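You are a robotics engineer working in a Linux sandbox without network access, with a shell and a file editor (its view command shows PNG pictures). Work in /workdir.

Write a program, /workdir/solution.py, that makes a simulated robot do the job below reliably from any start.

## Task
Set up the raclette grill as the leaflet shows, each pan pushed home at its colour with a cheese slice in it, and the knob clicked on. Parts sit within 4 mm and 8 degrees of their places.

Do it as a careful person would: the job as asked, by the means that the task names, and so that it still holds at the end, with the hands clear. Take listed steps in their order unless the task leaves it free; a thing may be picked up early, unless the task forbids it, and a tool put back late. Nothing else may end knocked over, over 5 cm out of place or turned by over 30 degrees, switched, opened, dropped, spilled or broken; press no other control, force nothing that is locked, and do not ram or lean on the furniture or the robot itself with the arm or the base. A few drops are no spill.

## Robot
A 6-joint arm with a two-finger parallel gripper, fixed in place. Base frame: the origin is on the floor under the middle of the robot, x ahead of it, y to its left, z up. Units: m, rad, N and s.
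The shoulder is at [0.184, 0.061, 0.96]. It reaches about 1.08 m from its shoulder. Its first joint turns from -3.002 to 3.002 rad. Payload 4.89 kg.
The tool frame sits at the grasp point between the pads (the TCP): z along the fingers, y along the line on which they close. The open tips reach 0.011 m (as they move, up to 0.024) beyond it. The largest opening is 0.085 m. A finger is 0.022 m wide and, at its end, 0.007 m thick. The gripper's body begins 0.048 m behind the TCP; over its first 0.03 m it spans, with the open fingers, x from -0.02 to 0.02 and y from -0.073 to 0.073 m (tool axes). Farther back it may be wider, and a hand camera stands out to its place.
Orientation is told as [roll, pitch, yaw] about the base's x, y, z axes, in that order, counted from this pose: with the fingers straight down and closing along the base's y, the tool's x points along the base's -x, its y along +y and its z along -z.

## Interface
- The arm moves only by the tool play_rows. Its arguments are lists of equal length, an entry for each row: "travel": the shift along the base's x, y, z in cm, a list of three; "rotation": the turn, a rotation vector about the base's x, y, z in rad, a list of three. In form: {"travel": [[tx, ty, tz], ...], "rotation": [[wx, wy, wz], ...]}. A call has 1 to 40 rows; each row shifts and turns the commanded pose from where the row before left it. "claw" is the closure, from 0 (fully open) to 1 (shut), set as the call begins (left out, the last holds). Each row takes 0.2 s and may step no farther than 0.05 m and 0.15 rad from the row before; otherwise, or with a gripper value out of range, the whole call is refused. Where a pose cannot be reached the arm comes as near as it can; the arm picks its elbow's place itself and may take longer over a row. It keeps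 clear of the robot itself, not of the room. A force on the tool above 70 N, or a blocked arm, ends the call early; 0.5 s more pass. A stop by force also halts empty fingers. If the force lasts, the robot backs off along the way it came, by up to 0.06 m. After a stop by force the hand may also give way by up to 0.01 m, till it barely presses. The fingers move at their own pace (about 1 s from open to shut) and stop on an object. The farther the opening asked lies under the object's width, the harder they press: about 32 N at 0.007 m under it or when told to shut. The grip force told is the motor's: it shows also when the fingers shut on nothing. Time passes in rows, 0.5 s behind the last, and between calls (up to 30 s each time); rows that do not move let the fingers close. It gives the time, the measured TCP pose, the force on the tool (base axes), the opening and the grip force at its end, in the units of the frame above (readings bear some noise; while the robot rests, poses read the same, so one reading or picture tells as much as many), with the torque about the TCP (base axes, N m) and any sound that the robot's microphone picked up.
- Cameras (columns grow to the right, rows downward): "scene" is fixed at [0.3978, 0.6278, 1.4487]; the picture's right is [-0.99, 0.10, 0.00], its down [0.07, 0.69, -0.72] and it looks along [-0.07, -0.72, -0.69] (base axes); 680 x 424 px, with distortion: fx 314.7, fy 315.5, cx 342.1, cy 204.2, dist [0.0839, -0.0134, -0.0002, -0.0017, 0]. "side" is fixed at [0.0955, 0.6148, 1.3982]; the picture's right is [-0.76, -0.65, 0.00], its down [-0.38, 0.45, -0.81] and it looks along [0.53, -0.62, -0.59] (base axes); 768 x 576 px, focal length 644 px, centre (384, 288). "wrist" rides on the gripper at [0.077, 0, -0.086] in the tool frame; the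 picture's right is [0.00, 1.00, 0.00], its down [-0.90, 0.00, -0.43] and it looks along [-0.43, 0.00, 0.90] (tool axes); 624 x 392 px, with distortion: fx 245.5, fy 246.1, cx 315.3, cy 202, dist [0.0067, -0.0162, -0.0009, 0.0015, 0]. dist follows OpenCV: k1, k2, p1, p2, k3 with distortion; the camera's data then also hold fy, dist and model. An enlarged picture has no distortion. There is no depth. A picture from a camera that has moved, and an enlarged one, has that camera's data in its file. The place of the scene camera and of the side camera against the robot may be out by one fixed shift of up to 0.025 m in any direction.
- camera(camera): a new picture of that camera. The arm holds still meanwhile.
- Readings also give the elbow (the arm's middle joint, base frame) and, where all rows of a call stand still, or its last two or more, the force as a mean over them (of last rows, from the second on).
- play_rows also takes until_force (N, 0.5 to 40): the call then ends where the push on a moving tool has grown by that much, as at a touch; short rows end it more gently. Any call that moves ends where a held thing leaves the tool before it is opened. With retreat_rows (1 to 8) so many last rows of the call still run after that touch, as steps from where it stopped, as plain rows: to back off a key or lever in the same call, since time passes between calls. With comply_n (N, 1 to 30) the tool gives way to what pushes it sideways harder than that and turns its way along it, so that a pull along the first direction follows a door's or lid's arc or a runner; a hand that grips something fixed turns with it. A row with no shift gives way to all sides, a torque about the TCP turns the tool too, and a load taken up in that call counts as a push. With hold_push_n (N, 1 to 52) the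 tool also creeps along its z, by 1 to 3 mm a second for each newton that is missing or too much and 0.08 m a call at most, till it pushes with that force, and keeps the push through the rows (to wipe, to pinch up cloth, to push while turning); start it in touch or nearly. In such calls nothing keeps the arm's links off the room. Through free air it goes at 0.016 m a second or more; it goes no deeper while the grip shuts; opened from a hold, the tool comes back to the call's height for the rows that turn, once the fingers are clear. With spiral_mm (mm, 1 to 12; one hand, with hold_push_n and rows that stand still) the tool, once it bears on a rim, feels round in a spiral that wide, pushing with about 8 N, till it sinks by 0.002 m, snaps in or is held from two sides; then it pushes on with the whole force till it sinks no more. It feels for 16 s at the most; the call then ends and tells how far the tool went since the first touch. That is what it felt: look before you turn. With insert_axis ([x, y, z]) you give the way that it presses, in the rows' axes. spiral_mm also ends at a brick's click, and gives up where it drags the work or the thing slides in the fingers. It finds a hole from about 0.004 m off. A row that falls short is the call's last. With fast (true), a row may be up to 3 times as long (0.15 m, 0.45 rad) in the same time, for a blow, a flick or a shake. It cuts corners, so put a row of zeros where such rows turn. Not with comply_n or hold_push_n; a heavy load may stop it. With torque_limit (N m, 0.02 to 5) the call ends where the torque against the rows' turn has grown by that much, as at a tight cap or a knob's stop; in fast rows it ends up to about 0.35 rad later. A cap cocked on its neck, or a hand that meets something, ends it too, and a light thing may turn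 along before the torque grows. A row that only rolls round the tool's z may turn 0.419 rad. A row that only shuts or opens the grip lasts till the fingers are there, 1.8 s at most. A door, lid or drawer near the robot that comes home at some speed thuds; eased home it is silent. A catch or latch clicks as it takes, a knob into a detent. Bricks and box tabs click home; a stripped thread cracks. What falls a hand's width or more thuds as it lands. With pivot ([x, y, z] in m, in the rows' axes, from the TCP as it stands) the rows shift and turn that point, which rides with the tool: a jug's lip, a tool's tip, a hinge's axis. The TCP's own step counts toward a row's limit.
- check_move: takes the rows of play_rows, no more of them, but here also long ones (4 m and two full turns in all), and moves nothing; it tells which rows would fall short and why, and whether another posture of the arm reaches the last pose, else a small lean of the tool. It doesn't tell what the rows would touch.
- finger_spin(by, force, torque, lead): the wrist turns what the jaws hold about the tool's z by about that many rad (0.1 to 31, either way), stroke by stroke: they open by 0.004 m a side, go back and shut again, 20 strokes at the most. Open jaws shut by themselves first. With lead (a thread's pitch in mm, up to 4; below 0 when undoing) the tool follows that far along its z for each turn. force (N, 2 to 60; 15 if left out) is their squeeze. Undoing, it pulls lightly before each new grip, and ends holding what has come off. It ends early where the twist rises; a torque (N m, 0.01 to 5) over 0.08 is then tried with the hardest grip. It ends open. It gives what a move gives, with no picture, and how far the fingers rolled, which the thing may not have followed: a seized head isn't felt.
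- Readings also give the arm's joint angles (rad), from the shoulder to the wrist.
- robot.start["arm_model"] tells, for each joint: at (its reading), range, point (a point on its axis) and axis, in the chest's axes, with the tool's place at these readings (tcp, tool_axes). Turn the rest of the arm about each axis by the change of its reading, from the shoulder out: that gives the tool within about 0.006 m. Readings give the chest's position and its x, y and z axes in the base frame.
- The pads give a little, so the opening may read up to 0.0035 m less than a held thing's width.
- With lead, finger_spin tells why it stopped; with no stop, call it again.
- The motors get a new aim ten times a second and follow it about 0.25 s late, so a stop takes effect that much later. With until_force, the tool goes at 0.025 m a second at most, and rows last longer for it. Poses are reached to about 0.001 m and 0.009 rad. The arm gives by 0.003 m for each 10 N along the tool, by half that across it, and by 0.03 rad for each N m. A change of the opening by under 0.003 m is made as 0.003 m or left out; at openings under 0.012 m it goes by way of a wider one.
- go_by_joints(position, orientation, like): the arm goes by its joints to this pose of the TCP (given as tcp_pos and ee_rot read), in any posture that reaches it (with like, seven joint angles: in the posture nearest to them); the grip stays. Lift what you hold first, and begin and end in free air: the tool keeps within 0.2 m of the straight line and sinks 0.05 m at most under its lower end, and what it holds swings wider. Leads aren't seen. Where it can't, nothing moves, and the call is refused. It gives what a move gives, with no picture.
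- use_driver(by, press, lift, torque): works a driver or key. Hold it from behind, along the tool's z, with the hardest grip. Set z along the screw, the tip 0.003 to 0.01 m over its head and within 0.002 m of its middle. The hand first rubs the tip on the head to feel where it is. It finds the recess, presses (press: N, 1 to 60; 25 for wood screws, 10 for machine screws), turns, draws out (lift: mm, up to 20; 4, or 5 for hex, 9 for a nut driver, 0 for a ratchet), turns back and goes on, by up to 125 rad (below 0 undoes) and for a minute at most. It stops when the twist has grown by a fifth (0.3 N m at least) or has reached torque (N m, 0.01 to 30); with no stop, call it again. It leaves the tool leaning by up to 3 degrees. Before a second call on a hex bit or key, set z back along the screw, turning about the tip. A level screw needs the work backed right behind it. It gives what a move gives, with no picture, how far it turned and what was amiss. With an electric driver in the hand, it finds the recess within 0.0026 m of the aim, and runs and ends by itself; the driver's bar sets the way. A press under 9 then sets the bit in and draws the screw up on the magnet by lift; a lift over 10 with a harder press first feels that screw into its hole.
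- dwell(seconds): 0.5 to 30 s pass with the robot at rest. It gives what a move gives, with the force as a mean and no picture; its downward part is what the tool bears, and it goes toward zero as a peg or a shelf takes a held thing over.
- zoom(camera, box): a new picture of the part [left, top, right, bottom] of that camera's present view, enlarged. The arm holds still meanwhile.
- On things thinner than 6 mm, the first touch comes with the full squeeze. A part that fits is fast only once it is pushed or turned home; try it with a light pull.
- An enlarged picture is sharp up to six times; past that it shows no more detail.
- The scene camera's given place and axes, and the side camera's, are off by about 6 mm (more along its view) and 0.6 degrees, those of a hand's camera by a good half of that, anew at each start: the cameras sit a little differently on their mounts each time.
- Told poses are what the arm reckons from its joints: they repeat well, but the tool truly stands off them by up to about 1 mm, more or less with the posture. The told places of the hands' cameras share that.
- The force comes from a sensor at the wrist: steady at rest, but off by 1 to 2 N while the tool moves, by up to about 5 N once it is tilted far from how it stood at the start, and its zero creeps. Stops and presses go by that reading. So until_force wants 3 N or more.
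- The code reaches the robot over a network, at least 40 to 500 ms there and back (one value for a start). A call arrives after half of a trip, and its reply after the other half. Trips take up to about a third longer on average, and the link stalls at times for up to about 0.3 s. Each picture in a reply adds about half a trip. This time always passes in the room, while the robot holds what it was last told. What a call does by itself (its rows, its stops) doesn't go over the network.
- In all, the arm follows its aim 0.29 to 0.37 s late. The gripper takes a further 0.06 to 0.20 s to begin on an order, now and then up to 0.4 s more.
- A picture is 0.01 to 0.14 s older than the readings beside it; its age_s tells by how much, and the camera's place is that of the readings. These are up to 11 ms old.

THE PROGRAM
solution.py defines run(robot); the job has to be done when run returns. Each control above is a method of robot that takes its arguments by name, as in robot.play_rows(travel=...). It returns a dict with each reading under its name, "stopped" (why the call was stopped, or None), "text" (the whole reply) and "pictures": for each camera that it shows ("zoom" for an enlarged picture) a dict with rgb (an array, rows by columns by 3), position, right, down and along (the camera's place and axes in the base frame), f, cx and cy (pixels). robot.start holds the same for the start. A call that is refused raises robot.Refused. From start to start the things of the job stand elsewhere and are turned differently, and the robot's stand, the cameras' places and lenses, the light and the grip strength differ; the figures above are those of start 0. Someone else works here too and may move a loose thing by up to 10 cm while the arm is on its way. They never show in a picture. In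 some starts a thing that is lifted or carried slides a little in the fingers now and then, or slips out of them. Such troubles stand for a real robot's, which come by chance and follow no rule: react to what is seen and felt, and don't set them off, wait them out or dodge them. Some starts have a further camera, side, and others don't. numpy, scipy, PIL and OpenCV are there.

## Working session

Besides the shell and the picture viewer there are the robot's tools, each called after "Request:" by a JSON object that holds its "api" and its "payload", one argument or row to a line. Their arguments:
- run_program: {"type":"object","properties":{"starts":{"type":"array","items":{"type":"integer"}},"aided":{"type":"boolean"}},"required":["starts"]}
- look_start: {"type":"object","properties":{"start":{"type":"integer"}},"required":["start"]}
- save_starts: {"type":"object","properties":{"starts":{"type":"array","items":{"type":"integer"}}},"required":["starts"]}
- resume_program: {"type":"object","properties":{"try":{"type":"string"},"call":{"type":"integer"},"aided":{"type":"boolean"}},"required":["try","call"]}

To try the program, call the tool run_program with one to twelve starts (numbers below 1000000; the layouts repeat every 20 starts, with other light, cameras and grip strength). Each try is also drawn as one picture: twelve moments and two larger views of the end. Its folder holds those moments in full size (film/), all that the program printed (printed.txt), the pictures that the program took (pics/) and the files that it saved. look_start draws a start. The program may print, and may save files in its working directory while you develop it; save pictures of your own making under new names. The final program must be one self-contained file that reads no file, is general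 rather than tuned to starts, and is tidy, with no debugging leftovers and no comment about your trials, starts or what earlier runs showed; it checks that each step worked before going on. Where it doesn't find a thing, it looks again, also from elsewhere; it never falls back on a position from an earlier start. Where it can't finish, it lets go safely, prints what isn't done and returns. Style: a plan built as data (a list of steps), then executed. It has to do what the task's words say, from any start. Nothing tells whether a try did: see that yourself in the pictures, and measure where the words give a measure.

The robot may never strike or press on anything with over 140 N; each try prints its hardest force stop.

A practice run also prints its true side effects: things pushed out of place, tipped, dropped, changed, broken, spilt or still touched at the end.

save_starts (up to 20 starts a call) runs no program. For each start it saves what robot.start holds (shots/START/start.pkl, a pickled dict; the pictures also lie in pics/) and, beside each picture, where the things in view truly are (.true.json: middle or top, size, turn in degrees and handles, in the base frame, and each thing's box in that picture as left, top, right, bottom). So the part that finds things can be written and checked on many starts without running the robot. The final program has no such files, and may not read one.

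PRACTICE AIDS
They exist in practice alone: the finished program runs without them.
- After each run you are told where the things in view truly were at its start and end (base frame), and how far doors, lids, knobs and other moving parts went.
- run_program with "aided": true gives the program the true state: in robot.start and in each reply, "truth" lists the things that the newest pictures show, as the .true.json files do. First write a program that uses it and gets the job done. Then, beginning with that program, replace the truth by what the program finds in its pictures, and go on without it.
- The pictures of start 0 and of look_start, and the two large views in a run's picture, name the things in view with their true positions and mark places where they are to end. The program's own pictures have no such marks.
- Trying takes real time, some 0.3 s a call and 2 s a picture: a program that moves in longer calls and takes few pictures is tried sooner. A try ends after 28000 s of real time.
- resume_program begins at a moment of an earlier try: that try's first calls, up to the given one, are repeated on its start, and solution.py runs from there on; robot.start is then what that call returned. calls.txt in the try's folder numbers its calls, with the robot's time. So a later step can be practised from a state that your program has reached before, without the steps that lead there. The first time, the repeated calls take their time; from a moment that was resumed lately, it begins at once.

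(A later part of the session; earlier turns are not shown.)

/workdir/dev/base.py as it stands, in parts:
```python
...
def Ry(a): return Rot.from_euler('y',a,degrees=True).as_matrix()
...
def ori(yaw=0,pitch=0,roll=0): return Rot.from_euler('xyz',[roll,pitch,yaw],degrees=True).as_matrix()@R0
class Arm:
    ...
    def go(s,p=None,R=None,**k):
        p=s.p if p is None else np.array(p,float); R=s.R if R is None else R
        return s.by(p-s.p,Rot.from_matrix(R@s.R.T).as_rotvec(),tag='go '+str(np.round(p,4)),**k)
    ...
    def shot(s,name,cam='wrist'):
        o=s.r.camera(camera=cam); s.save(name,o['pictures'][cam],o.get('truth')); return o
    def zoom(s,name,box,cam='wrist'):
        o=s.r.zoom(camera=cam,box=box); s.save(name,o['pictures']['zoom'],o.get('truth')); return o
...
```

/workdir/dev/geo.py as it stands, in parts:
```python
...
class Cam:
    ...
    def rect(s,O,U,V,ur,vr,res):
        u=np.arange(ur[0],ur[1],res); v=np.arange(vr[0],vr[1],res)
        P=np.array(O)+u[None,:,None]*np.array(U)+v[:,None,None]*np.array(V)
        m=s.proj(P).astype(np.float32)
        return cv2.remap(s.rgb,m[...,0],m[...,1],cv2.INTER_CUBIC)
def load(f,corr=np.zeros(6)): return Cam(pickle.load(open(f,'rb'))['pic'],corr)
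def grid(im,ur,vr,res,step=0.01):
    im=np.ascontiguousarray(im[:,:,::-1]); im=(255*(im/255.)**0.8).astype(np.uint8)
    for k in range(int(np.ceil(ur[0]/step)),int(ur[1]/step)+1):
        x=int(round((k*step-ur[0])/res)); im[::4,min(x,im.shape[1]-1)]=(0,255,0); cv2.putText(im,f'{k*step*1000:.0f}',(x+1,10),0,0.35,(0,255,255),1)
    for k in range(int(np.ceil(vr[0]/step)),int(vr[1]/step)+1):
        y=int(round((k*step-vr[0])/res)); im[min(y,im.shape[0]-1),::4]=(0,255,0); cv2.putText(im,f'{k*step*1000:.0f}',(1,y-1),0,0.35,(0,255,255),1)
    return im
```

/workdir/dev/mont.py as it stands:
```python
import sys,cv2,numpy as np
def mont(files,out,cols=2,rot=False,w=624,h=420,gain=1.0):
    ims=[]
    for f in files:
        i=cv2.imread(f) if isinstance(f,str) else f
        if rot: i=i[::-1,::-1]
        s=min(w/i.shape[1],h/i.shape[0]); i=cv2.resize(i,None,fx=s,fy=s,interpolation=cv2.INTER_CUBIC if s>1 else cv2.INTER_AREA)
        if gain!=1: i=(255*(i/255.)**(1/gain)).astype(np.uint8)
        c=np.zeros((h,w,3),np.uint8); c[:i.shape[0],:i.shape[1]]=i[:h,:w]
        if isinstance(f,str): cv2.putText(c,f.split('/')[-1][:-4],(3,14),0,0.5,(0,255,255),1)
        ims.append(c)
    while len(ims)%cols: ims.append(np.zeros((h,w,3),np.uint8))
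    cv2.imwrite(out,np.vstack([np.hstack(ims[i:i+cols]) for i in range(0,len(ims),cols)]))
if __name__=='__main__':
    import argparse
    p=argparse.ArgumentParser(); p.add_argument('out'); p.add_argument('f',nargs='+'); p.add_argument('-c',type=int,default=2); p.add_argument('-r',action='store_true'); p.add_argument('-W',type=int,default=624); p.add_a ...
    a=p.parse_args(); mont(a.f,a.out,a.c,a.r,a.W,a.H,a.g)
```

Request:
{"api": "run_program", "payload": {
  "starts": [1],
  "aided": true
}}

```text
start 1: the program ran to its end; ended at 106 s after 80 calls; force stops 0; side effects: none; picture: runs/006_start1/film.png
truly, at the start (base frame, m): raclette grill middle [0.468, 0.044, 0.784], turned -88.0 degrees; red raclette pan middle [0.379, 0.325, 0.755], turned 0.0 degrees; yellow raclette pan middle [0.458, 0.325, 0.755], turned 0.0 degrees; green raclette pan middle [0.537, 0.325, 0.755], turned 0.0 degrees; blue raclette pan middle [0.616, 0.325, 0.755], turned 0.0 degrees; raclette slice middle [0.393, 0.447, 0.771], turned -90.0 degrees; raclette slice middle [0.603, 0.447, 0.771], turned -90.0 degrees; raclette slice middle [0.463, 0.447, 0.771], turned -90.0 degrees; raclette slice middle [0.533, 0.447, 0.771], turned -90.0 degrees; ribbed plate middle [0.548, -0.25, 0.76], turned -90.0 degrees; pancake plate middle [0.411, -0.25, 0.76], turned -90.0 degrees; cheese scraper middle [0.562, -0.373, 0.802], turned -90.0 degrees; cheese scraper middle [0.506, -0.373, 0.802], turned -90.0 degrees; cheese scraper middle [0.45, -0.373, 0.802], turned -90.0 degrees; cheese scraper middle [0.394, -0.373, 0.802], turned -90.0 degrees; heat knob middle [0.623, -0.37, 0.756], turned -90.0 degrees
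truly, at the end (base frame, m): raclette grill middle [0.468, 0.044, 0.784], turned -88.0 degrees; red raclette pan middle [0.379, 0.325, 0.755], turned 0.0 degrees; yellow raclette pan middle [0.458, 0.325, 0.755], turned 0.0 degrees; green raclette pan middle [0.537, 0.325, 0.755], turned 0.0 degrees; blue raclette pan middle [0.616, 0.325, 0.755], turned 0.0 degrees; raclette slice middle [0.393, 0.447, 0.771], turned -90.0 degrees; raclette slice middle [0.603, 0.447, 0.771], turned -90.0 degrees; raclette slice middle [0.463, 0.447, 0.771], turned -90.0 degrees; raclette slice middle [0.533, 0.447, 0.771], turned -90.0 degrees; ribbed plate middle [0.468, 0.113, 0.831], turned -88.0 degrees; pancake plate middle [0.411, -0.25, 0.76], turned -90.0 degrees; cheese scraper middle [0.562, -0.373, 0.802], turned -90.0 degrees; cheese scraper middle [0.506, -0.373, 0.802], turned -90.0 degrees; cheese scraper middle [0.45, -0.373, 0.802], turned -90.0 degrees; cheese scraper middle [0.394, -0.373, 0.802], turned -90.0 degrees; heat knob middle [0.623, -0.37, 0.756], turned -90.0 degrees
 [0.009, 0.002, 2.616] F [-0.7, -0.1, -0.2] [0.02, -0.09, -0.04] op 0.0 23.2  ['mean force: [-0.78, -0.03, -0.37]']
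by 83.4 [0.5627, -0.0939, 1.0587] [0.009, 0.002, 2.616] F [-0.8, -0.4, -0.7] [0.07, -0.11, -0.01] op 0.0 22.8  ['mean force: [-0.61, -0.43, -0.82]']
by 84.9 [0.5628, -0.0938, 1.0566] [0.009, 0.002, 2.616] F [-0.7, -0.3, 0.0] [0.06, -0.09, 0.0] op 0.0 22.7  ['mean force: [-0.65, -0.18, -0.08]']
by 86.5 [0.5628, -0.0939, 1.0543] [0.009, 0.002, 2.616] F [-0.9, -0.5, 0.0] [0.08, -0.12, 0.01] op 0.0 22.7  ['mean force: [-0.81, -0.59, 0.24]']
by 88.0 [0.5627, -0.0938, 1.0525] [0.009, 0.002, 2.616] F [-1.0, -0.5, 0.0] [0.09, -0.15, 0.01] op 0.0 22.9  ['mean force: [-0.94, -0.47, -0.19]']
by 89.6 [0.5625, -0.094, 1.0505] [0.009, 0.002, 2.616] F [-1.1, -0.1, -0.7] [0.04, -0.16, -0.02] op 0.0 23.1  ['mean force: [-0.86, -0.13, -0.78]']
by 91.1 [0.5628, -0.0939, 1.0487] [0.009, 0.002, 2.616] F [-1.4, -0.6, -0.3] [0.09, -0.22, -0.01] op 0.0 22.8  ['mean force: [-1.31, -0.4, -0.31]']
by 92.7 [0.5626, -0.094, 1.0468] [0.009, 0.002, 2.616] F [-0.7, 0.0, 0.2] [0.03, -0.12, -0.03] op 0.0 22.7  ['mean force: [-0.93, -0.12, 0.12]']
by 94.3 [0.5627, -0.0939, 1.0445] [0.009, 0.002, 2.616] F [-1.7, -0.2, -0.3] [0.06, -0.25, -0.01] op 0.0 22.8  ['mean force: [-1.56, -0.36, -0.13]']
by 95.8 [0.5626, -0.0939, 1.0429] [0.009, 0.002, 2.616] F [-1.0, -0.2, -0.3] [0.05, -0.16, -0.02] op 0.0 22.9  ['mean force: [-1.01, 0.02, -0.07]']
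by 97.3 [0.5627, -0.0941, 1.0406] [0.009, 0.002, 2.616] F [-0.8, -0.1, -0.1] [0.03, -0.12, -0.01] op 0.0 23.2  ['mean force: [-0.82, -0.31, -0.16]']
by 98.9 [0.5626, -0.094, 1.0387] [0.009, 0.002, 2.616] F [-0.1, 0.1, -0.2] [-0.01, -0.03, 0.0] op 0.0 22.9  ['mean force: [-0.42, -0.12, -0.18]']
by 100.5 [0.5623, -0.094, 1.0365] [0.009, 0.002, 2.616] F [-0.9, -0.1, 0.4] [0.02, -0.15, -0.01] op 0.0 22.5  ['mean force: [-1.16, 0.14, 0.21]']
by 102.0 [0.5628, -0.0938, 1.0343] [0.009, 0.002, 2.616] F [-1.0, -0.2, -0.5] [0.05, -0.15, -0.01] op 0.0 22.7  ['mean force: [-1.08, -0.18, -0.23]']
   TRUE heat knob [0.623, -0.37, 0.756] -90.0 0 [0.746, 0.766]
grip 0.045 104.4 [0.5628, -0.0938, 1.0343] [0.009, 0.002, 2.616] F [-1.3, -0.1, -0.5] [0.04, -0.2, -0.01] op 0.0455 0.2  ['mean force: [-1.16, -0.22, -0.27]']
by 105.8 [0.5626, -0.0939, 1.0846] [0.009, 0.004, 2.616] F [-1.0, 0.2, -0.7] [-0.02, -0.16, -0.02] op 0.0455 0.1  
   TRUE heat knob [0.623, -0.37, 0.756] -90.0 0 [0.746, 0.766]
   TRUE raclette grill [0.468, 0.044, 0.784] -88.0 0 [0.74, 0.828]
```

```bash
cd /workdir; R=runs/006_start1; cut -c1-330 $R/printed.txt | sed 's/\[.mean force.*//' | head -52; cat > dev/m3.py <<'EOF'
import sys; sys.path.insert(0,'dev')
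from geo import *
from mont import mont
R='runs/006_start1'
ims=[]
for i in range(4):
    d=pickle.load(open(f'{R}/h{i}.pkl','rb')); c=Cam(d['pic']); T=d['R']
    U=T[:,1] if i<3 else T[:,0]
    ur=(-0.12,0.12); vr=(-0.16,0.04)
    im=c.rect(d['tcp'],U,T[:,2],ur,vr,0.0003); im=(255*(im/255.)**0.6).astype(np.uint8)
    ims.append(grid(im,ur,vr,0.0003,0.02))
mont(ims,'v/m.png',2,w=800,h=667)
EOF
python3 dev/m3.py
```

```text
go [0.45 0.   1.  ] 3.2 [0.45, 0.0002, 1.0] [-0.002, 0.0, 0.0] F [-1.0, -0.5, 0.3] [0.06, -0.14, -0.01] op 0.0851 0.0  
-103 -185 50 15 every row is in reach
-103 -215 50 15 every row is in reach
-103 -215 70 25 every row is in reach
-103 -215 120 15 every row is in reach
-34 -185 50 15 every row is in reach
-34 -215 50 15 every row is in reach
-34 -215 70 25 every row is in reach
-34 -215 120 15 every row is in reach
34 -185 50 15 every row is in reach
34 -215 50 15 would fall short: row 1 (row 1: the arm would meet the robot's body; short by 0.005 m and 0.0 rad; no clear posture reaches the la
34 -215 70 25 every row is in reach
34 -215 120 15 every row is in reach
go [0.5  0.25 1.2 ] 11.5 [0.5004, 0.2495, 1.1996] [0.0, -0.262, -1.058] F [-1.1, -0.4, -1.0] [0.02, -0.17, 0.0] op 0.0851 0.0  
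go [0.5  0.25 1.2 ] 14.4 [0.5003, 0.2499, 1.2005] [0.0, -0.262, -1.067] F [0.3, -0.3, -0.8] [0.01, 0.01, -0.03] op 0.0504 0.2  
go [0.5  0.25 1.2 ] 17.3 [0.4996, 0.2505, 1.1995] [0.0, -0.262, -1.058] F [-0.3, -1.1, -0.3] [0.12, -0.04, 0.01] op 0.0165 0.1  
go [0.5  0.25 1.2 ] 22.5 [0.4998, 0.2501, 1.1998] [-0.26, 0.003, 0.504] F [-0.1, 0.3, -1.2] [-0.07, -0.04, -0.03] op 0.0165 0.0  
go [0.4 0.  1. ] 25.8 [0.3996, -0.0004, 1.0] [0.002, 0.0, 0.0] F [-0.4, 0.5, -0.3] [-0.07, -0.04, -0.01] op 0.0165 0.1  
go [ 0.55 -0.08  0.9 ] 27.8 [0.5503, -0.08, 0.8995] [0.0, 0.0, 0.002] F [-1.2, 0.2, 0.3] [-0.05, -0.17, -0.01] op 0.0165 0.1  
grip 0.085 29.9 [0.55, -0.0798, 0.8999] [-0.002, -0.003, 0.002] F [-1.1, 0.1, -0.1] [-0.03, -0.15, -0.01] op 0.0851 0.0  
grip 0.06 32.3 [0.55, -0.0798, 0.8999] [-0.002, -0.003, 0.002] F [-1.0, 0.3, -0.1] [-0.06, -0.13, -0.01] op 0.0601 0.1  
grip 0.05 34.5 [0.55, -0.0798, 0.8999] [-0.002, -0.003, 0.002] F [-0.9, 0.2, 0.0] [-0.05, -0.11, -0.01] op 0.0499 0.1  
grip 0.03 36.6 [0.55, -0.0798, 0.8999] [-0.002, -0.003, 0.002] F [-0.8, 0.3, 0.0] [-0.07, -0.09, -0.01] op 0.0299 0.1  
grip 0.016 38.7 [0.55, -0.0798, 0.8999] [-0.002, -0.003, 0.002] F [-1.1, 0.5, -0.3] [-0.08, -0.14, -0.01] op 0.0161 0.0  
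grip 0.007 40.8 [0.55, -0.0798, 0.8999] [-0.002, -0.003, 0.002] F [-0.8, 0.3, 0.0] [-0.07, -0.11, -0.01] op 0.0064 0.0  
grip 0.035 43.0 [0.55, -0.0798, 0.8999] [-0.002, -0.003, 0.002] F [-1.1, 0.4, -0.2] [-0.07, -0.15, -0.02] op 0.0352 0.0  
go [ 0.595 -0.25   0.9  ] 46.4 [0.5955, -0.2497, 0.8998] [0.002, -0.004, 1.571] F [-0.9, 0.6, -0.7] [-0.1, -0.11, -0.02] op 0.0352 0.0  
go [ 0.595 -0.25   0.81 ] 48.0 [0.5949, -0.2506, 0.8102] [-0.002, 0.002, 1.569] F [-0.9, 0.0, -0.6] [0.0, -0.12, -0.02] op 0.0352 0.1  
go [ 0.595 -0.25   0.78 ] 50.7 [0.5954, -0.2497, 0.78] [-0.004, 0.004, 1.569] F [-1.3, -0.9, 0.6] [0.14, -0.19, -0.02] op 0.0352 0.0  
grip 0 52.5 [0.5953, -0.2498, 0.7801] [-0.003, 0.003, 1.578] F [-1.2, -0.4, 0.2] [0.06, -0.16, -0.04] op 0.0121 31.5  
by 55.4 [0.5951, -0.2494, 0.8905] [-0.005, 0.003, 1.578] F [-0.8, 0.1, -3.0] [-0.02, -0.22, -0.04] op 0.0121 31.8  
   TRUE ribbed plate [0.55, -0.25, 0.87] -90.0 0 [0.856, 0.884]
go [0.5126 0.1146 0.89  ] 58.9 [0.5123, 0.1149, 0.8906] [0.007, -0.004, 1.602] F [-1.1, -0.5, -2.3] [0.08, -0.27, -0.04] op 0.0121 31.5  
go [0.5126 0.1146 0.86  ] 60.7 [0.5128, 0.1143, 0.8598] [0.0, 0.003, 1.602] F [-0.4, -0.3, -2.7] [0.06, -0.16, 0.01] op 0.0121 32.0  
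   TRUE ribbed plate [0.468, 0.113, 0.84] -88.0 0 [0.826, 0.854]
by 62.9 [0.5134, 0.1144, 0.8531] [0.0, 0.003, 1.602] F [-0.8, -0.2, -2.1] [0.03, -0.23, -0.02] op 0.0121 31.4 stopped in row 4: the force on the tool changed by as much as was asked; the commanded pose now lies on the row's line, as far along as the tool got ["stopped in row 4: the force on the tool changed by as much as was ask
   TRUE ribbed plate [0.468, 0.113, 0.833] -88.0 0 [0.819, 0.847]
grip 0.035 65.1 [0.5134, 0.1144, 0.8534] [0.0, 0.003, 1.602] F [-1.0, 0.0, -0.1] [0.0, -0.15, -0.02] op 0.0356 0.0  
by 66.5 [0.5129, 0.1139, 0.903] [-0.001, 0.003, 1.602] F [-0.9, -0.8, -0.3] [0.13, -0.12, -0.05] op 0.0356 0.0  
   TRUE ribbed plate [0.468, 0.113, 0.831] -88.0 3 [0.814, 0.847]
go [ 0.623 -0.37   0.93 ] 69.6 [0.5614, -0.0954, 0.9145] [0.0, 0.003, 2.607] F [-1.3, -0.1, 0.6] [0.02, -0.18, -0.03] op 0.0464 0.1  ['out of reach, approached as far as the arm can: row 8 (row 8: joint 6 at its end (1 is at the shoulder); short by 0.019 m and 0.087 rad)']
go [ 0.623 -0.37   0.81 ] 70.7 [0.5614, -0.0951, 0.9145] [0.001, 0.005, 2.607] F [-1.6, 0.0, 0.3] [0.0, -0.22, -0.02] op 0.0464 0.0  ['out of reach, approached as far as the arm can: row 1 (row 1: joint 6 at its end (1 is at the shoulder); short by 0.029 m and 0.14 rad)']
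go [ 0.623 -0.37   0.775] 72.5 [0.5622, -0.0958, 0.9137] [0.009, 0.002, 2.608] F [-1.1, -0.1, -0.5] [0.01, -0.15, -0.02] op 0.0464 0.1  ['out of reach, approached as far as the arm can: row 1 (row 1: joint 6 at its end (1 is at the shoulder); short by 0.031 m and 0.14 rad)']
grip 0 74.2 [0.5622, -0.0958, 0.9137] [0.009, 0.002, 2.608] F [-1.1, -0.2, -0.8] [0.03, -0.16, -0.01] op 0.0 23.2  
by 77.2 [0.5617, -0.0958, 1.0636] [0.009, 0.002, 2.608] F [-0.9, -0.1, -0.5] [0.04, -0.11, -0.03] op 0.0 23.0  
go [ 0.4594 -0.1114  0.89  ] 78.4 [0.5626, -0.0951, 1.0636] [0.009, 0.002, 2.616] F [-0.3, -0.7, -0.7] [0.1, -0.03, -0.03] op 0.0 23.3  ['out of reach, approached as far as the arm can: row 1 (row 1: joint 6 at its end (1 is at the shoulder); short by 0.009 m and 0.14 rad)']
go [ 0.4594 -0.1114  0.862 ] 79.5 [0.5626, -0.0937, 1.0625] [0.009, 0.002, 2.616] F [-0.8, -0.7, -0.9] [0.09, -0.11, -0.03] op 0.0 23.1  ['out of reach, approached as far as the arm can: row 1 (row 1: joint 6 at its end (1 is at the shoulder); short by 0.01 m and 0.14 rad)']
   TRUE heat knob [0.623, -0.37, 0.756] -90.0 0 [0.746, 0.766]
by 81.8 [0.5628, -0.0937, 1.0606] [0.009, 0.002, 2.616] F [-0.7, -0.1, -0.2] [0.02, -0.09, -0.04] op 0.0 23.2  
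by 83.4 [0.5627, -0.0939, 1.0587] [0.009, 0.002, 2.616] F [-0.8, -0.4, -0.7] [0.07, -0.11, -0.01] op 0.0 22.8  
by 84.9 [0.5628, -0.0938, 1.0566] [0.009, 0.002, 2.616] F [-0.7, -0.3, 0.0] [0.06, -0.09, 0.0] op 0.0 22.7  
by 86.5 [0.5628, -0.0939, 1.0543] [0.009, 0.002, 2.616] F [-0.9, -0.5, 0.0] [0.08, -0.12, 0.01] op 0.0 22.7  
```

View /workdir/v/m.png

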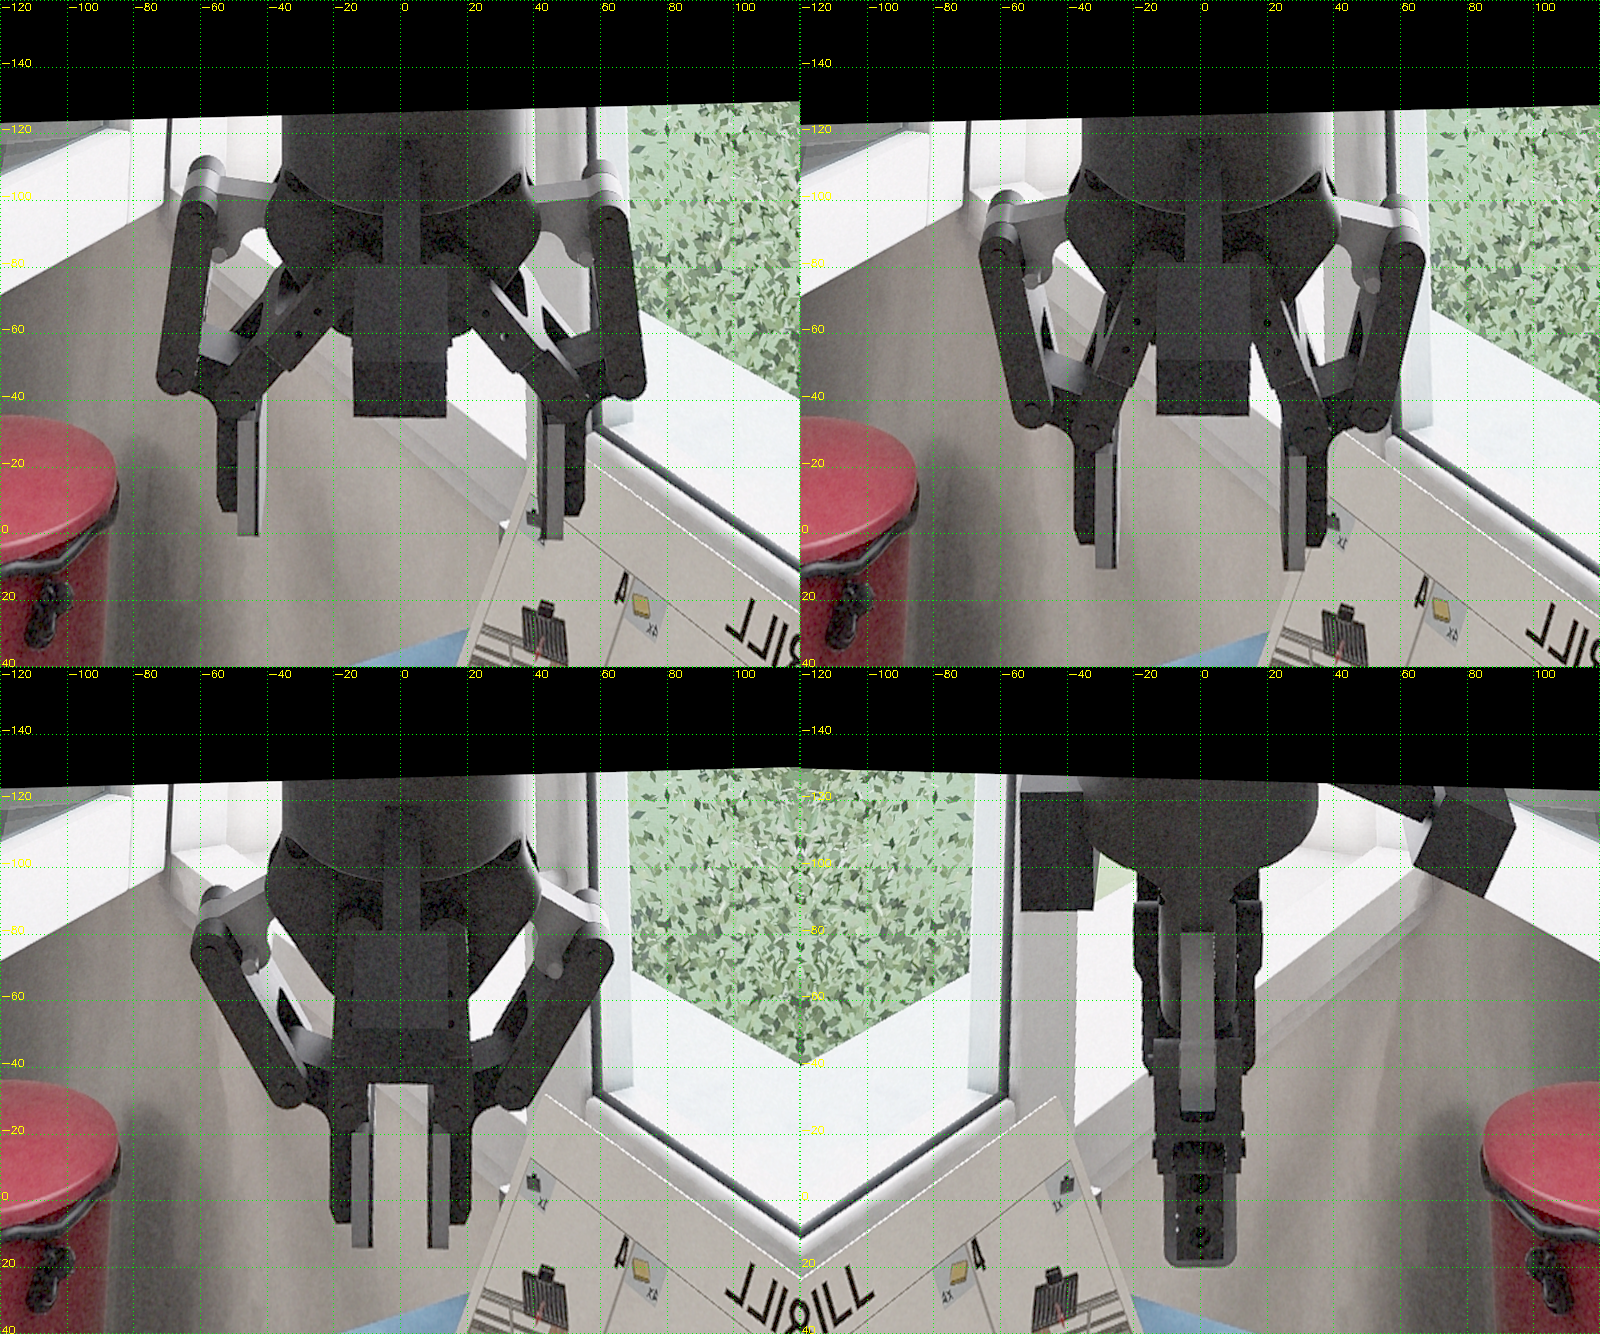

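```bash
cd /workdir
cat >> dev/base.py <<'EOF'
def box_zoom(a,name,lo,hi,maxz=6):
    import itertools
    P=np.array(list(itertools.product(*zip(lo,hi))))
    c=a.p+a.R@[0.077,0,-0.086]; A=a.R@np.array([[0,1,0],[-0.9027,0,-0.4301],[-0.4301,0,0.9027]]).T
    q=(P-c)@A; uv=q[:,:2]/q[:,2:]*246+[315,202]
    l,h=uv.min(0),uv.max(0); m=(l+h)/2; s=np.maximum((h-l)/2,[312/maxz,196/maxz])
    l=np.clip(m-s,0,[624,392]); h=np.clip(m+s,0,[624,392])
    return a.zoom(name,[int(l[0]),int(l[1]),int(h[0]),int(h[1])])
def camto(a,target,dist,yaw,pitch,off=0):
    R=ori(yaw,pitch); d=R@Ry(off)@np.array([-0.43,0,0.903]); p=np.array(target)-d*dist-R@[0.077,0,-0.086]
    return a.go(p,R,step=0.048)
EOF
cat dev/base.py > solution.py; cat >> solution.py <<'EOF'
def run(robot):
    a=Arm(robot)
    a.go([0.56,0.05,1.14],ori(0,12),step=0.048); T=a.shot('survey')['truth']
    get=lambda n:[t for t in T if n in t['name']]
    g=np.array(get('grill')[0]['centre']); e=np.array([0.08,0.19,0.045])
    for i,(yaw,pitch,d) in enumerate(((0,0,0.33),(50,5,0.33),(-50,5,0.33))):
        camto(a,g+[0,0,0.02],d,yaw,pitch,12); box_zoom(a,f'g{i}',g-e,g+e)
        if i==0: a.zoom('fing',[190,200,440,340])
    c=np.array(get('green')[0]['centre'])+[-0.04,0.04,0]
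    camto(a,c,0.33,0,5,12); a.shot('tl_full'); e=np.array([0.17,0.13,0.03]); box_zoom(a,'tl',c-e,c+e)
    for n in ('yellow','blue'):
        c=np.array(get(n)[0]['centre']); a.go(c+[0,-0.053,0.11],ori(90,15),claw=0.5,rest=2); e=np.array([0.05,0.08,0.02]); box_zoom(a,n,c-e,c+e)
    c=np.array(sorted(t['centre'] for t in get('slice'))[1]); a.go(c+[-0.03,0,0.085],ori(0,-30),claw=0.2,rest=2); e=np.array([0.04,0.05,0.04]); box_zoom(a,'slice',c-e,c+e)
    a.go([0.55,0.1,1.0],ori(0),claw=0)
    c=np.mean([t['centre'] for t in get('plate')],0)+[0.02,-0.045,0]
    camto(a,c,0.36,0,5,12); a.shot('tr_full'); e=np.array([0.17,0.13,0.06]); box_zoom(a,'tr',c-e,c+e)
    for n in ('ribbed','pancake'):
        c=np.array(get(n)[0]['centre']); a.go(c+[0.045,0,0.14],ori(-90),claw=0.6,rest=2); e=np.array([0.075,0.075,0.02]); box_zoom(a,n,c-e,c+e)
    c=np.array(sorted(t['centre'] for t in get('scraper'))[1]); a.go(c+[0,0,0.115],ori(-90)); e=np.array([0.04,0.03,0.065]); box_zoom(a,'scraper',c-e,c+e)
    c=np.array(get('knob')[0]['centre']); a.go(c+[0,0,0.15],ori(-135),claw=0.45,rest=2); e=np.array([0.03,0.03,0.02]); box_zoom(a,'knob',c-e,c+e)
    pickle.dump(T,open('truth.dat','wb'))
    print('\n'*3000)
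EOF
```

```text
(no output)
```

Request:
{"api": "run_program", "payload": {
  "starts": [3,4,7,12],
  "aided": true
}}

```text
start 3: the program ran to its end; ended at 37 s after 30 calls; force stops 0; side effects: none; picture: runs/007_start3/film.png
truly, at the start (base frame, m): raclette grill middle [0.503, 0.04, 0.784], turned -90.0 degrees; red raclette pan middle [0.38, 0.325, 0.755], turned 0.0 degrees; yellow raclette pan middle [0.459, 0.325, 0.755], turned 0.0 degrees; green raclette pan middle [0.538, 0.325, 0.755], turned 0.0 degrees; blue raclette pan middle [0.617, 0.324, 0.755], turned 0.0 degrees; raclette slice middle [0.393, 0.447, 0.771], turned -90.0 degrees; raclette slice middle [0.603, 0.447, 0.771], turned -90.0 degrees; raclette slice middle [0.463, 0.447, 0.771], turned -90.0 degrees; raclette slice middle [0.533, 0.447, 0.771], turned -90.0 degrees; ribbed plate middle [0.548, -0.25, 0.76], turned -90.0 degrees; pancake plate middle [0.409, -0.234, 0.76], turned -176.0 degrees; cheese scraper middle [0.562, -0.373, 0.802], turned -90.0 degrees; cheese scraper middle [0.506, -0.373, 0.802], turned -90.0 degrees; cheese scraper middle [0.45, -0.373, 0.802], turned -90.0 degrees; cheese scraper middle [0.393, -0.373, 0.802], turned -90.0 degrees; heat knob middle [0.623, -0.37, 0.756], turned -90.0 degrees
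truly, at the end (base frame, m): raclette grill middle [0.503, 0.04, 0.784], turned -90.0 degrees; red raclette pan middle [0.38, 0.325, 0.755], turned 0.0 degrees; yellow raclette pan middle [0.459, 0.325, 0.755], turned 0.0 degrees; green raclette pan middle [0.538, 0.325, 0.755], turned 0.0 degrees; blue raclette pan middle [0.617, 0.324, 0.755], turned 0.0 degrees; raclette slice middle [0.393, 0.447, 0.771], turned -90.0 degrees; raclette slice middle [0.603, 0.447, 0.771], turned -90.0 degrees; raclette slice middle [0.463, 0.447, 0.771], turned -90.0 degrees; raclette slice middle [0.533, 0.447, 0.771], turned -90.0 degrees; ribbed plate middle [0.548, -0.25, 0.76], turned -90.0 degrees; pancake plate middle [0.409, -0.234, 0.76], turned -176.0 degrees; cheese scraper middle [0.562, -0.373, 0.802], turned -90.0 degrees; cheese scraper middle [0.506, -0.373, 0.802], turned -90.0 degrees; cheese scraper middle [0.45, -0.373, 0.802], turned -90.0 degrees; cheese scraper middle [0.393, -0.373, 0.802], turned -90.0 degrees; heat knob middle [0.623, -0.37, 0.756], turned -90.0 degrees

start 4: the program ran to its end; ended at 36 s after 30 calls; force stops 0; side effects: none; picture: runs/007_start4/film.png
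truly, at the start (base frame, m): raclette grill middle [0.617, 0.047, 0.784], turned -85.0 degrees; red raclette pan middle [0.529, 0.325, 0.755], turned 0.0 degrees; yellow raclette pan middle [0.608, 0.325, 0.755], turned 0.0 degrees; green raclette pan middle [0.687, 0.325, 0.755], turned 0.0 degrees; blue raclette pan middle [0.766, 0.325, 0.755], turned 0.0 degrees; raclette slice middle [0.543, 0.447, 0.771], turned -90.0 degrees; raclette slice middle [0.753, 0.447, 0.771], turned -90.0 degrees; raclette slice middle [0.613, 0.447, 0.771], turned -90.0 degrees; raclette slice middle [0.683, 0.447, 0.771], turned -90.0 degrees; ribbed plate middle [0.716, -0.288, 0.76], turned 11.0 degrees; pancake plate middle [0.558, -0.261, 0.76], turned -89.0 degrees; cheese scraper middle [0.712, -0.38, 0.802], turned -89.0 degrees; cheese scraper middle [0.656, -0.381, 0.802], turned -89.0 degrees; cheese scraper middle [0.6, -0.383, 0.802], turned -89.0 degrees; cheese scraper middle [0.544, -0.384, 0.802], turned -89.0 degrees; heat knob middle [0.773, -0.375, 0.756], turned -89.0 degrees
truly, at the end (base frame, m): raclette grill middle [0.617, 0.047, 0.784], turned -85.0 degrees; red raclette pan middle [0.529, 0.325, 0.755], turned 0.0 degrees; yellow raclette pan middle [0.608, 0.325, 0.755], turned 0.0 degrees; green raclette pan middle [0.687, 0.325, 0.755], turned 0.0 degrees; blue raclette pan middle [0.766, 0.325, 0.755], turned 0.0 degrees; raclette slice middle [0.543, 0.447, 0.771], turned -90.0 degrees; raclette slice middle [0.753, 0.447, 0.771], turned -90.0 degrees; raclette slice middle [0.613, 0.447, 0.771], turned -90.0 degrees; raclette slice middle [0.683, 0.447, 0.771], turned -90.0 degrees; ribbed plate middle [0.716, -0.288, 0.76], turned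 11.0 degrees; pancake plate middle [0.558, -0.261, 0.76], turned -89.0 degrees; cheese scraper middle [0.712, -0.38, 0.802], turned -89.0 degrees; cheese scraper middle [0.656, -0.381, 0.802], turned -89.0 degrees; cheese scraper middle [0.6, -0.383, 0.802], turned -89.0 degrees; cheese scraper middle [0.544, -0.384, 0.802], turned -89.0 degrees; heat knob middle [0.773, -0.375, 0.756], turned -89.0 degrees

start 7: the program ran to its end; ended at 50 s after 30 calls; force stops 0; side effects: none; picture: runs/007_start7/film.png
truly, at the start (base frame, m): raclette grill middle [0.553, 0.19, 0.784], turned -90.0 degrees; red raclette pan middle [0.428, 0.461, 0.755], turned 0.0 degrees; yellow raclette pan middle [0.507, 0.461, 0.755], turned 0.0 degrees; green raclette pan middle [0.586, 0.462, 0.755], turned 0.0 degrees; blue raclette pan middle [0.665, 0.462, 0.755], turned 0.0 degrees; raclette slice middle [0.441, 0.583, 0.771], turned -90.0 degrees; raclette slice middle [0.651, 0.584, 0.771], turned -90.0 degrees; raclette slice middle [0.511, 0.584, 0.771], turned -90.0 degrees; raclette slice middle [0.581, 0.584, 0.771], turned -90.0 degrees; ribbed plate middle [0.593, -0.112, 0.76], turned -88.0 degrees; pancake plate middle [0.456, -0.117, 0.76], turned -88.0 degrees; cheese scraper middle [0.612, -0.234, 0.802], turned -88.0 degrees; cheese scraper middle [0.556, -0.236, 0.802], turned -88.0 degrees; cheese scraper middle [0.5, -0.239, 0.802], turned -88.0 degrees; cheese scraper middle [0.444, -0.241, 0.802], turned -88.0 degrees; heat knob middle [0.677, -0.243, 0.756], turned -2.0 degrees
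truly, at the end (base frame, m): raclette grill middle [0.553, 0.19, 0.784], turned -90.0 degrees; red raclette pan middle [0.428, 0.461, 0.755], turned 0.0 degrees; yellow raclette pan middle [0.507, 0.461, 0.755], turned 0.0 degrees; green raclette pan middle [0.586, 0.462, 0.755], turned 0.0 degrees; blue raclette pan middle [0.665, 0.462, 0.755], turned 0.0 degrees; raclette slice middle [0.441, 0.583, 0.771], turned -90.0 degrees; raclette slice middle [0.651, 0.584, 0.771], turned -90.0 degrees; raclette slice middle [0.511, 0.584, 0.771], turned -90.0 degrees; raclette slice middle [0.581, 0.584, 0.771], turned -90.0 degrees; ribbed plate middle [0.593, -0.112, 0.76], turned -88.0 degrees; pancake plate middle [0.456, -0.117, 0.76], turned -88.0 degrees; cheese scraper middle [0.612, -0.234, 0.802], turned -88.0 degrees; cheese scraper middle [0.556, -0.236, 0.802], turned -88.0 degrees; cheese scraper middle [0.5, -0.239, 0.802], turned -88.0 degrees; cheese scraper middle [0.444, -0.241, 0.802], turned -88.0 degrees; heat knob middle [0.677, -0.243, 0.756], turned -2.0 degrees

start 12: the program ran to its end; ended at 42 s after 30 calls; force stops 0; side effects: none; picture: runs/007_start12/film.png
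truly, at the start (base frame, m): raclette grill middle [0.503, 0.04, 0.784], turned -90.0 degrees; red raclette pan middle [0.379, 0.325, 0.755], turned 0.0 degrees; yellow raclette pan middle [0.458, 0.325, 0.755], turned 0.0 degrees; green raclette pan middle [0.537, 0.325, 0.755], turned 0.0 degrees; blue raclette pan middle [0.616, 0.325, 0.755], turned 0.0 degrees; raclette slice middle [0.393, 0.447, 0.771], turned -90.0 degrees; raclette slice middle [0.603, 0.447, 0.771], turned -90.0 degrees; raclette slice middle [0.463, 0.447, 0.771], turned -90.0 degrees; raclette slice middle [0.533, 0.447, 0.771], turned -90.0 degrees; ribbed plate middle [0.548, -0.25, 0.76], turned -90.0 degrees; pancake plate middle [0.412, -0.276, 0.76], turned 89.0 degrees; cheese scraper middle [0.562, -0.373, 0.802], turned -90.0 degrees; cheese scraper middle [0.506, -0.373, 0.802], turned -90.0 degrees; cheese scraper middle [0.45, -0.373, 0.802], turned -90.0 degrees; cheese scraper middle [0.394, -0.373, 0.802], turned -90.0 degrees; heat knob middle [0.623, -0.37, 0.756], turned -90.0 degrees
truly, at the end (base frame, m): raclette grill middle [0.503, 0.04, 0.784], turned -90.0 degrees; red raclette pan middle [0.379, 0.325, 0.755], turned 0.0 degrees; yellow raclette pan middle [0.458, 0.325, 0.755], turned 0.0 degrees; green raclette pan middle [0.537, 0.325, 0.755], turned 0.0 degrees; blue raclette pan middle [0.616, 0.325, 0.755], turned 0.0 degrees; raclette slice middle [0.393, 0.447, 0.771], turned -90.0 degrees; raclette slice middle [0.603, 0.447, 0.771], turned -90.0 degrees; raclette slice middle [0.463, 0.447, 0.771], turned -90.0 degrees; raclette slice middle [0.533, 0.447, 0.771], turned -90.0 degrees; ribbed plate middle [0.548, -0.25, 0.76], turned -90.0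 degrees; pancake plate middle [0.412, -0.276, 0.76], turned 89.0 degrees; cheese scraper middle [0.562, -0.373, 0.802], turned -90.0 degrees; cheese scraper middle [0.506, -0.373, 0.802], turned -90.0 degrees; cheese scraper middle [0.45, -0.373, 0.802], turned -90.0 degrees; cheese scraper middle [0.394, -0.373, 0.802], turned -90.0 degrees; heat knob middle [0.623, -0.37, 0.756], turned -90.0 degrees
```

```bash
cd /workdir; ls runs; grep -h "out of reach\|stopped" runs/*/printed.txt | tail -8 | cut -c1-60,170-330
```

```text
002_start0
003_start0
004_start0
005_start1
006_start1
007_start12
007_start3
007_start4
007_start7
{'stopped': None, 'text': "would fall short: row 1 (row 1: tpose)", 'would fall short': "row 1 (row 1: the arm would meet the robot's body; short by 0.04 m and 0.0 rad; another posture of the arm reaches the last pose)", 
go [0.2745 0.1408 0.7885] 34.8 [0.2746, 0.1415, 0.8142] [0.0as the arm can: row 1 (row 1: the arm would meet the robot's body; short by 0.026 m and 0.0 rad)"]
by 62.9 [0.5134, 0.1144, 0.8531] [0.0, 0.003, 1.602] F [-0.8as was asked; the commanded pose now lies on the row's line, as far along as the tool got ["stopped in row 4: the force on the tool changed by as much as was ask
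go [ 0.623 -0.37   0.93 ] 69.6 [0.5614, -0.0954, 0.9145] [0. the arm can: row 8 (row 8: joint 6 at its end (1 is at the shoulder); short by 0.019 m and 0.087 rad)']
go [ 0.623 -0.37   0.81 ] 70.7 [0.5614, -0.0951, 0.9145] [0. the arm can: row 1 (row 1: joint 6 at its end (1 is at the shoulder); short by 0.029 m and 0.14 rad)']
go [ 0.623 -0.37   0.775] 72.5 [0.5622, -0.0958, 0.9137] [0. as the arm can: row 1 (row 1: joint 6 at its end (1 is at the shoulder); short by 0.031 m and 0.14 rad)']
go [ 0.4594 -0.1114  0.89  ] 78.4 [0.5626, -0.0951, 1.0636]  as the arm can: row 1 (row 1: joint 6 at its end (1 is at the shoulder); short by 0.009 m and 0.14 rad)']
go [ 0.4594 -0.1114  0.862 ] 79.5 [0.5626, -0.0937, 1.0625] r as the arm can: row 1 (row 1: joint 6 at its end (1 is at the shoulder); short by 0.01 m and 0.14 rad)']
```

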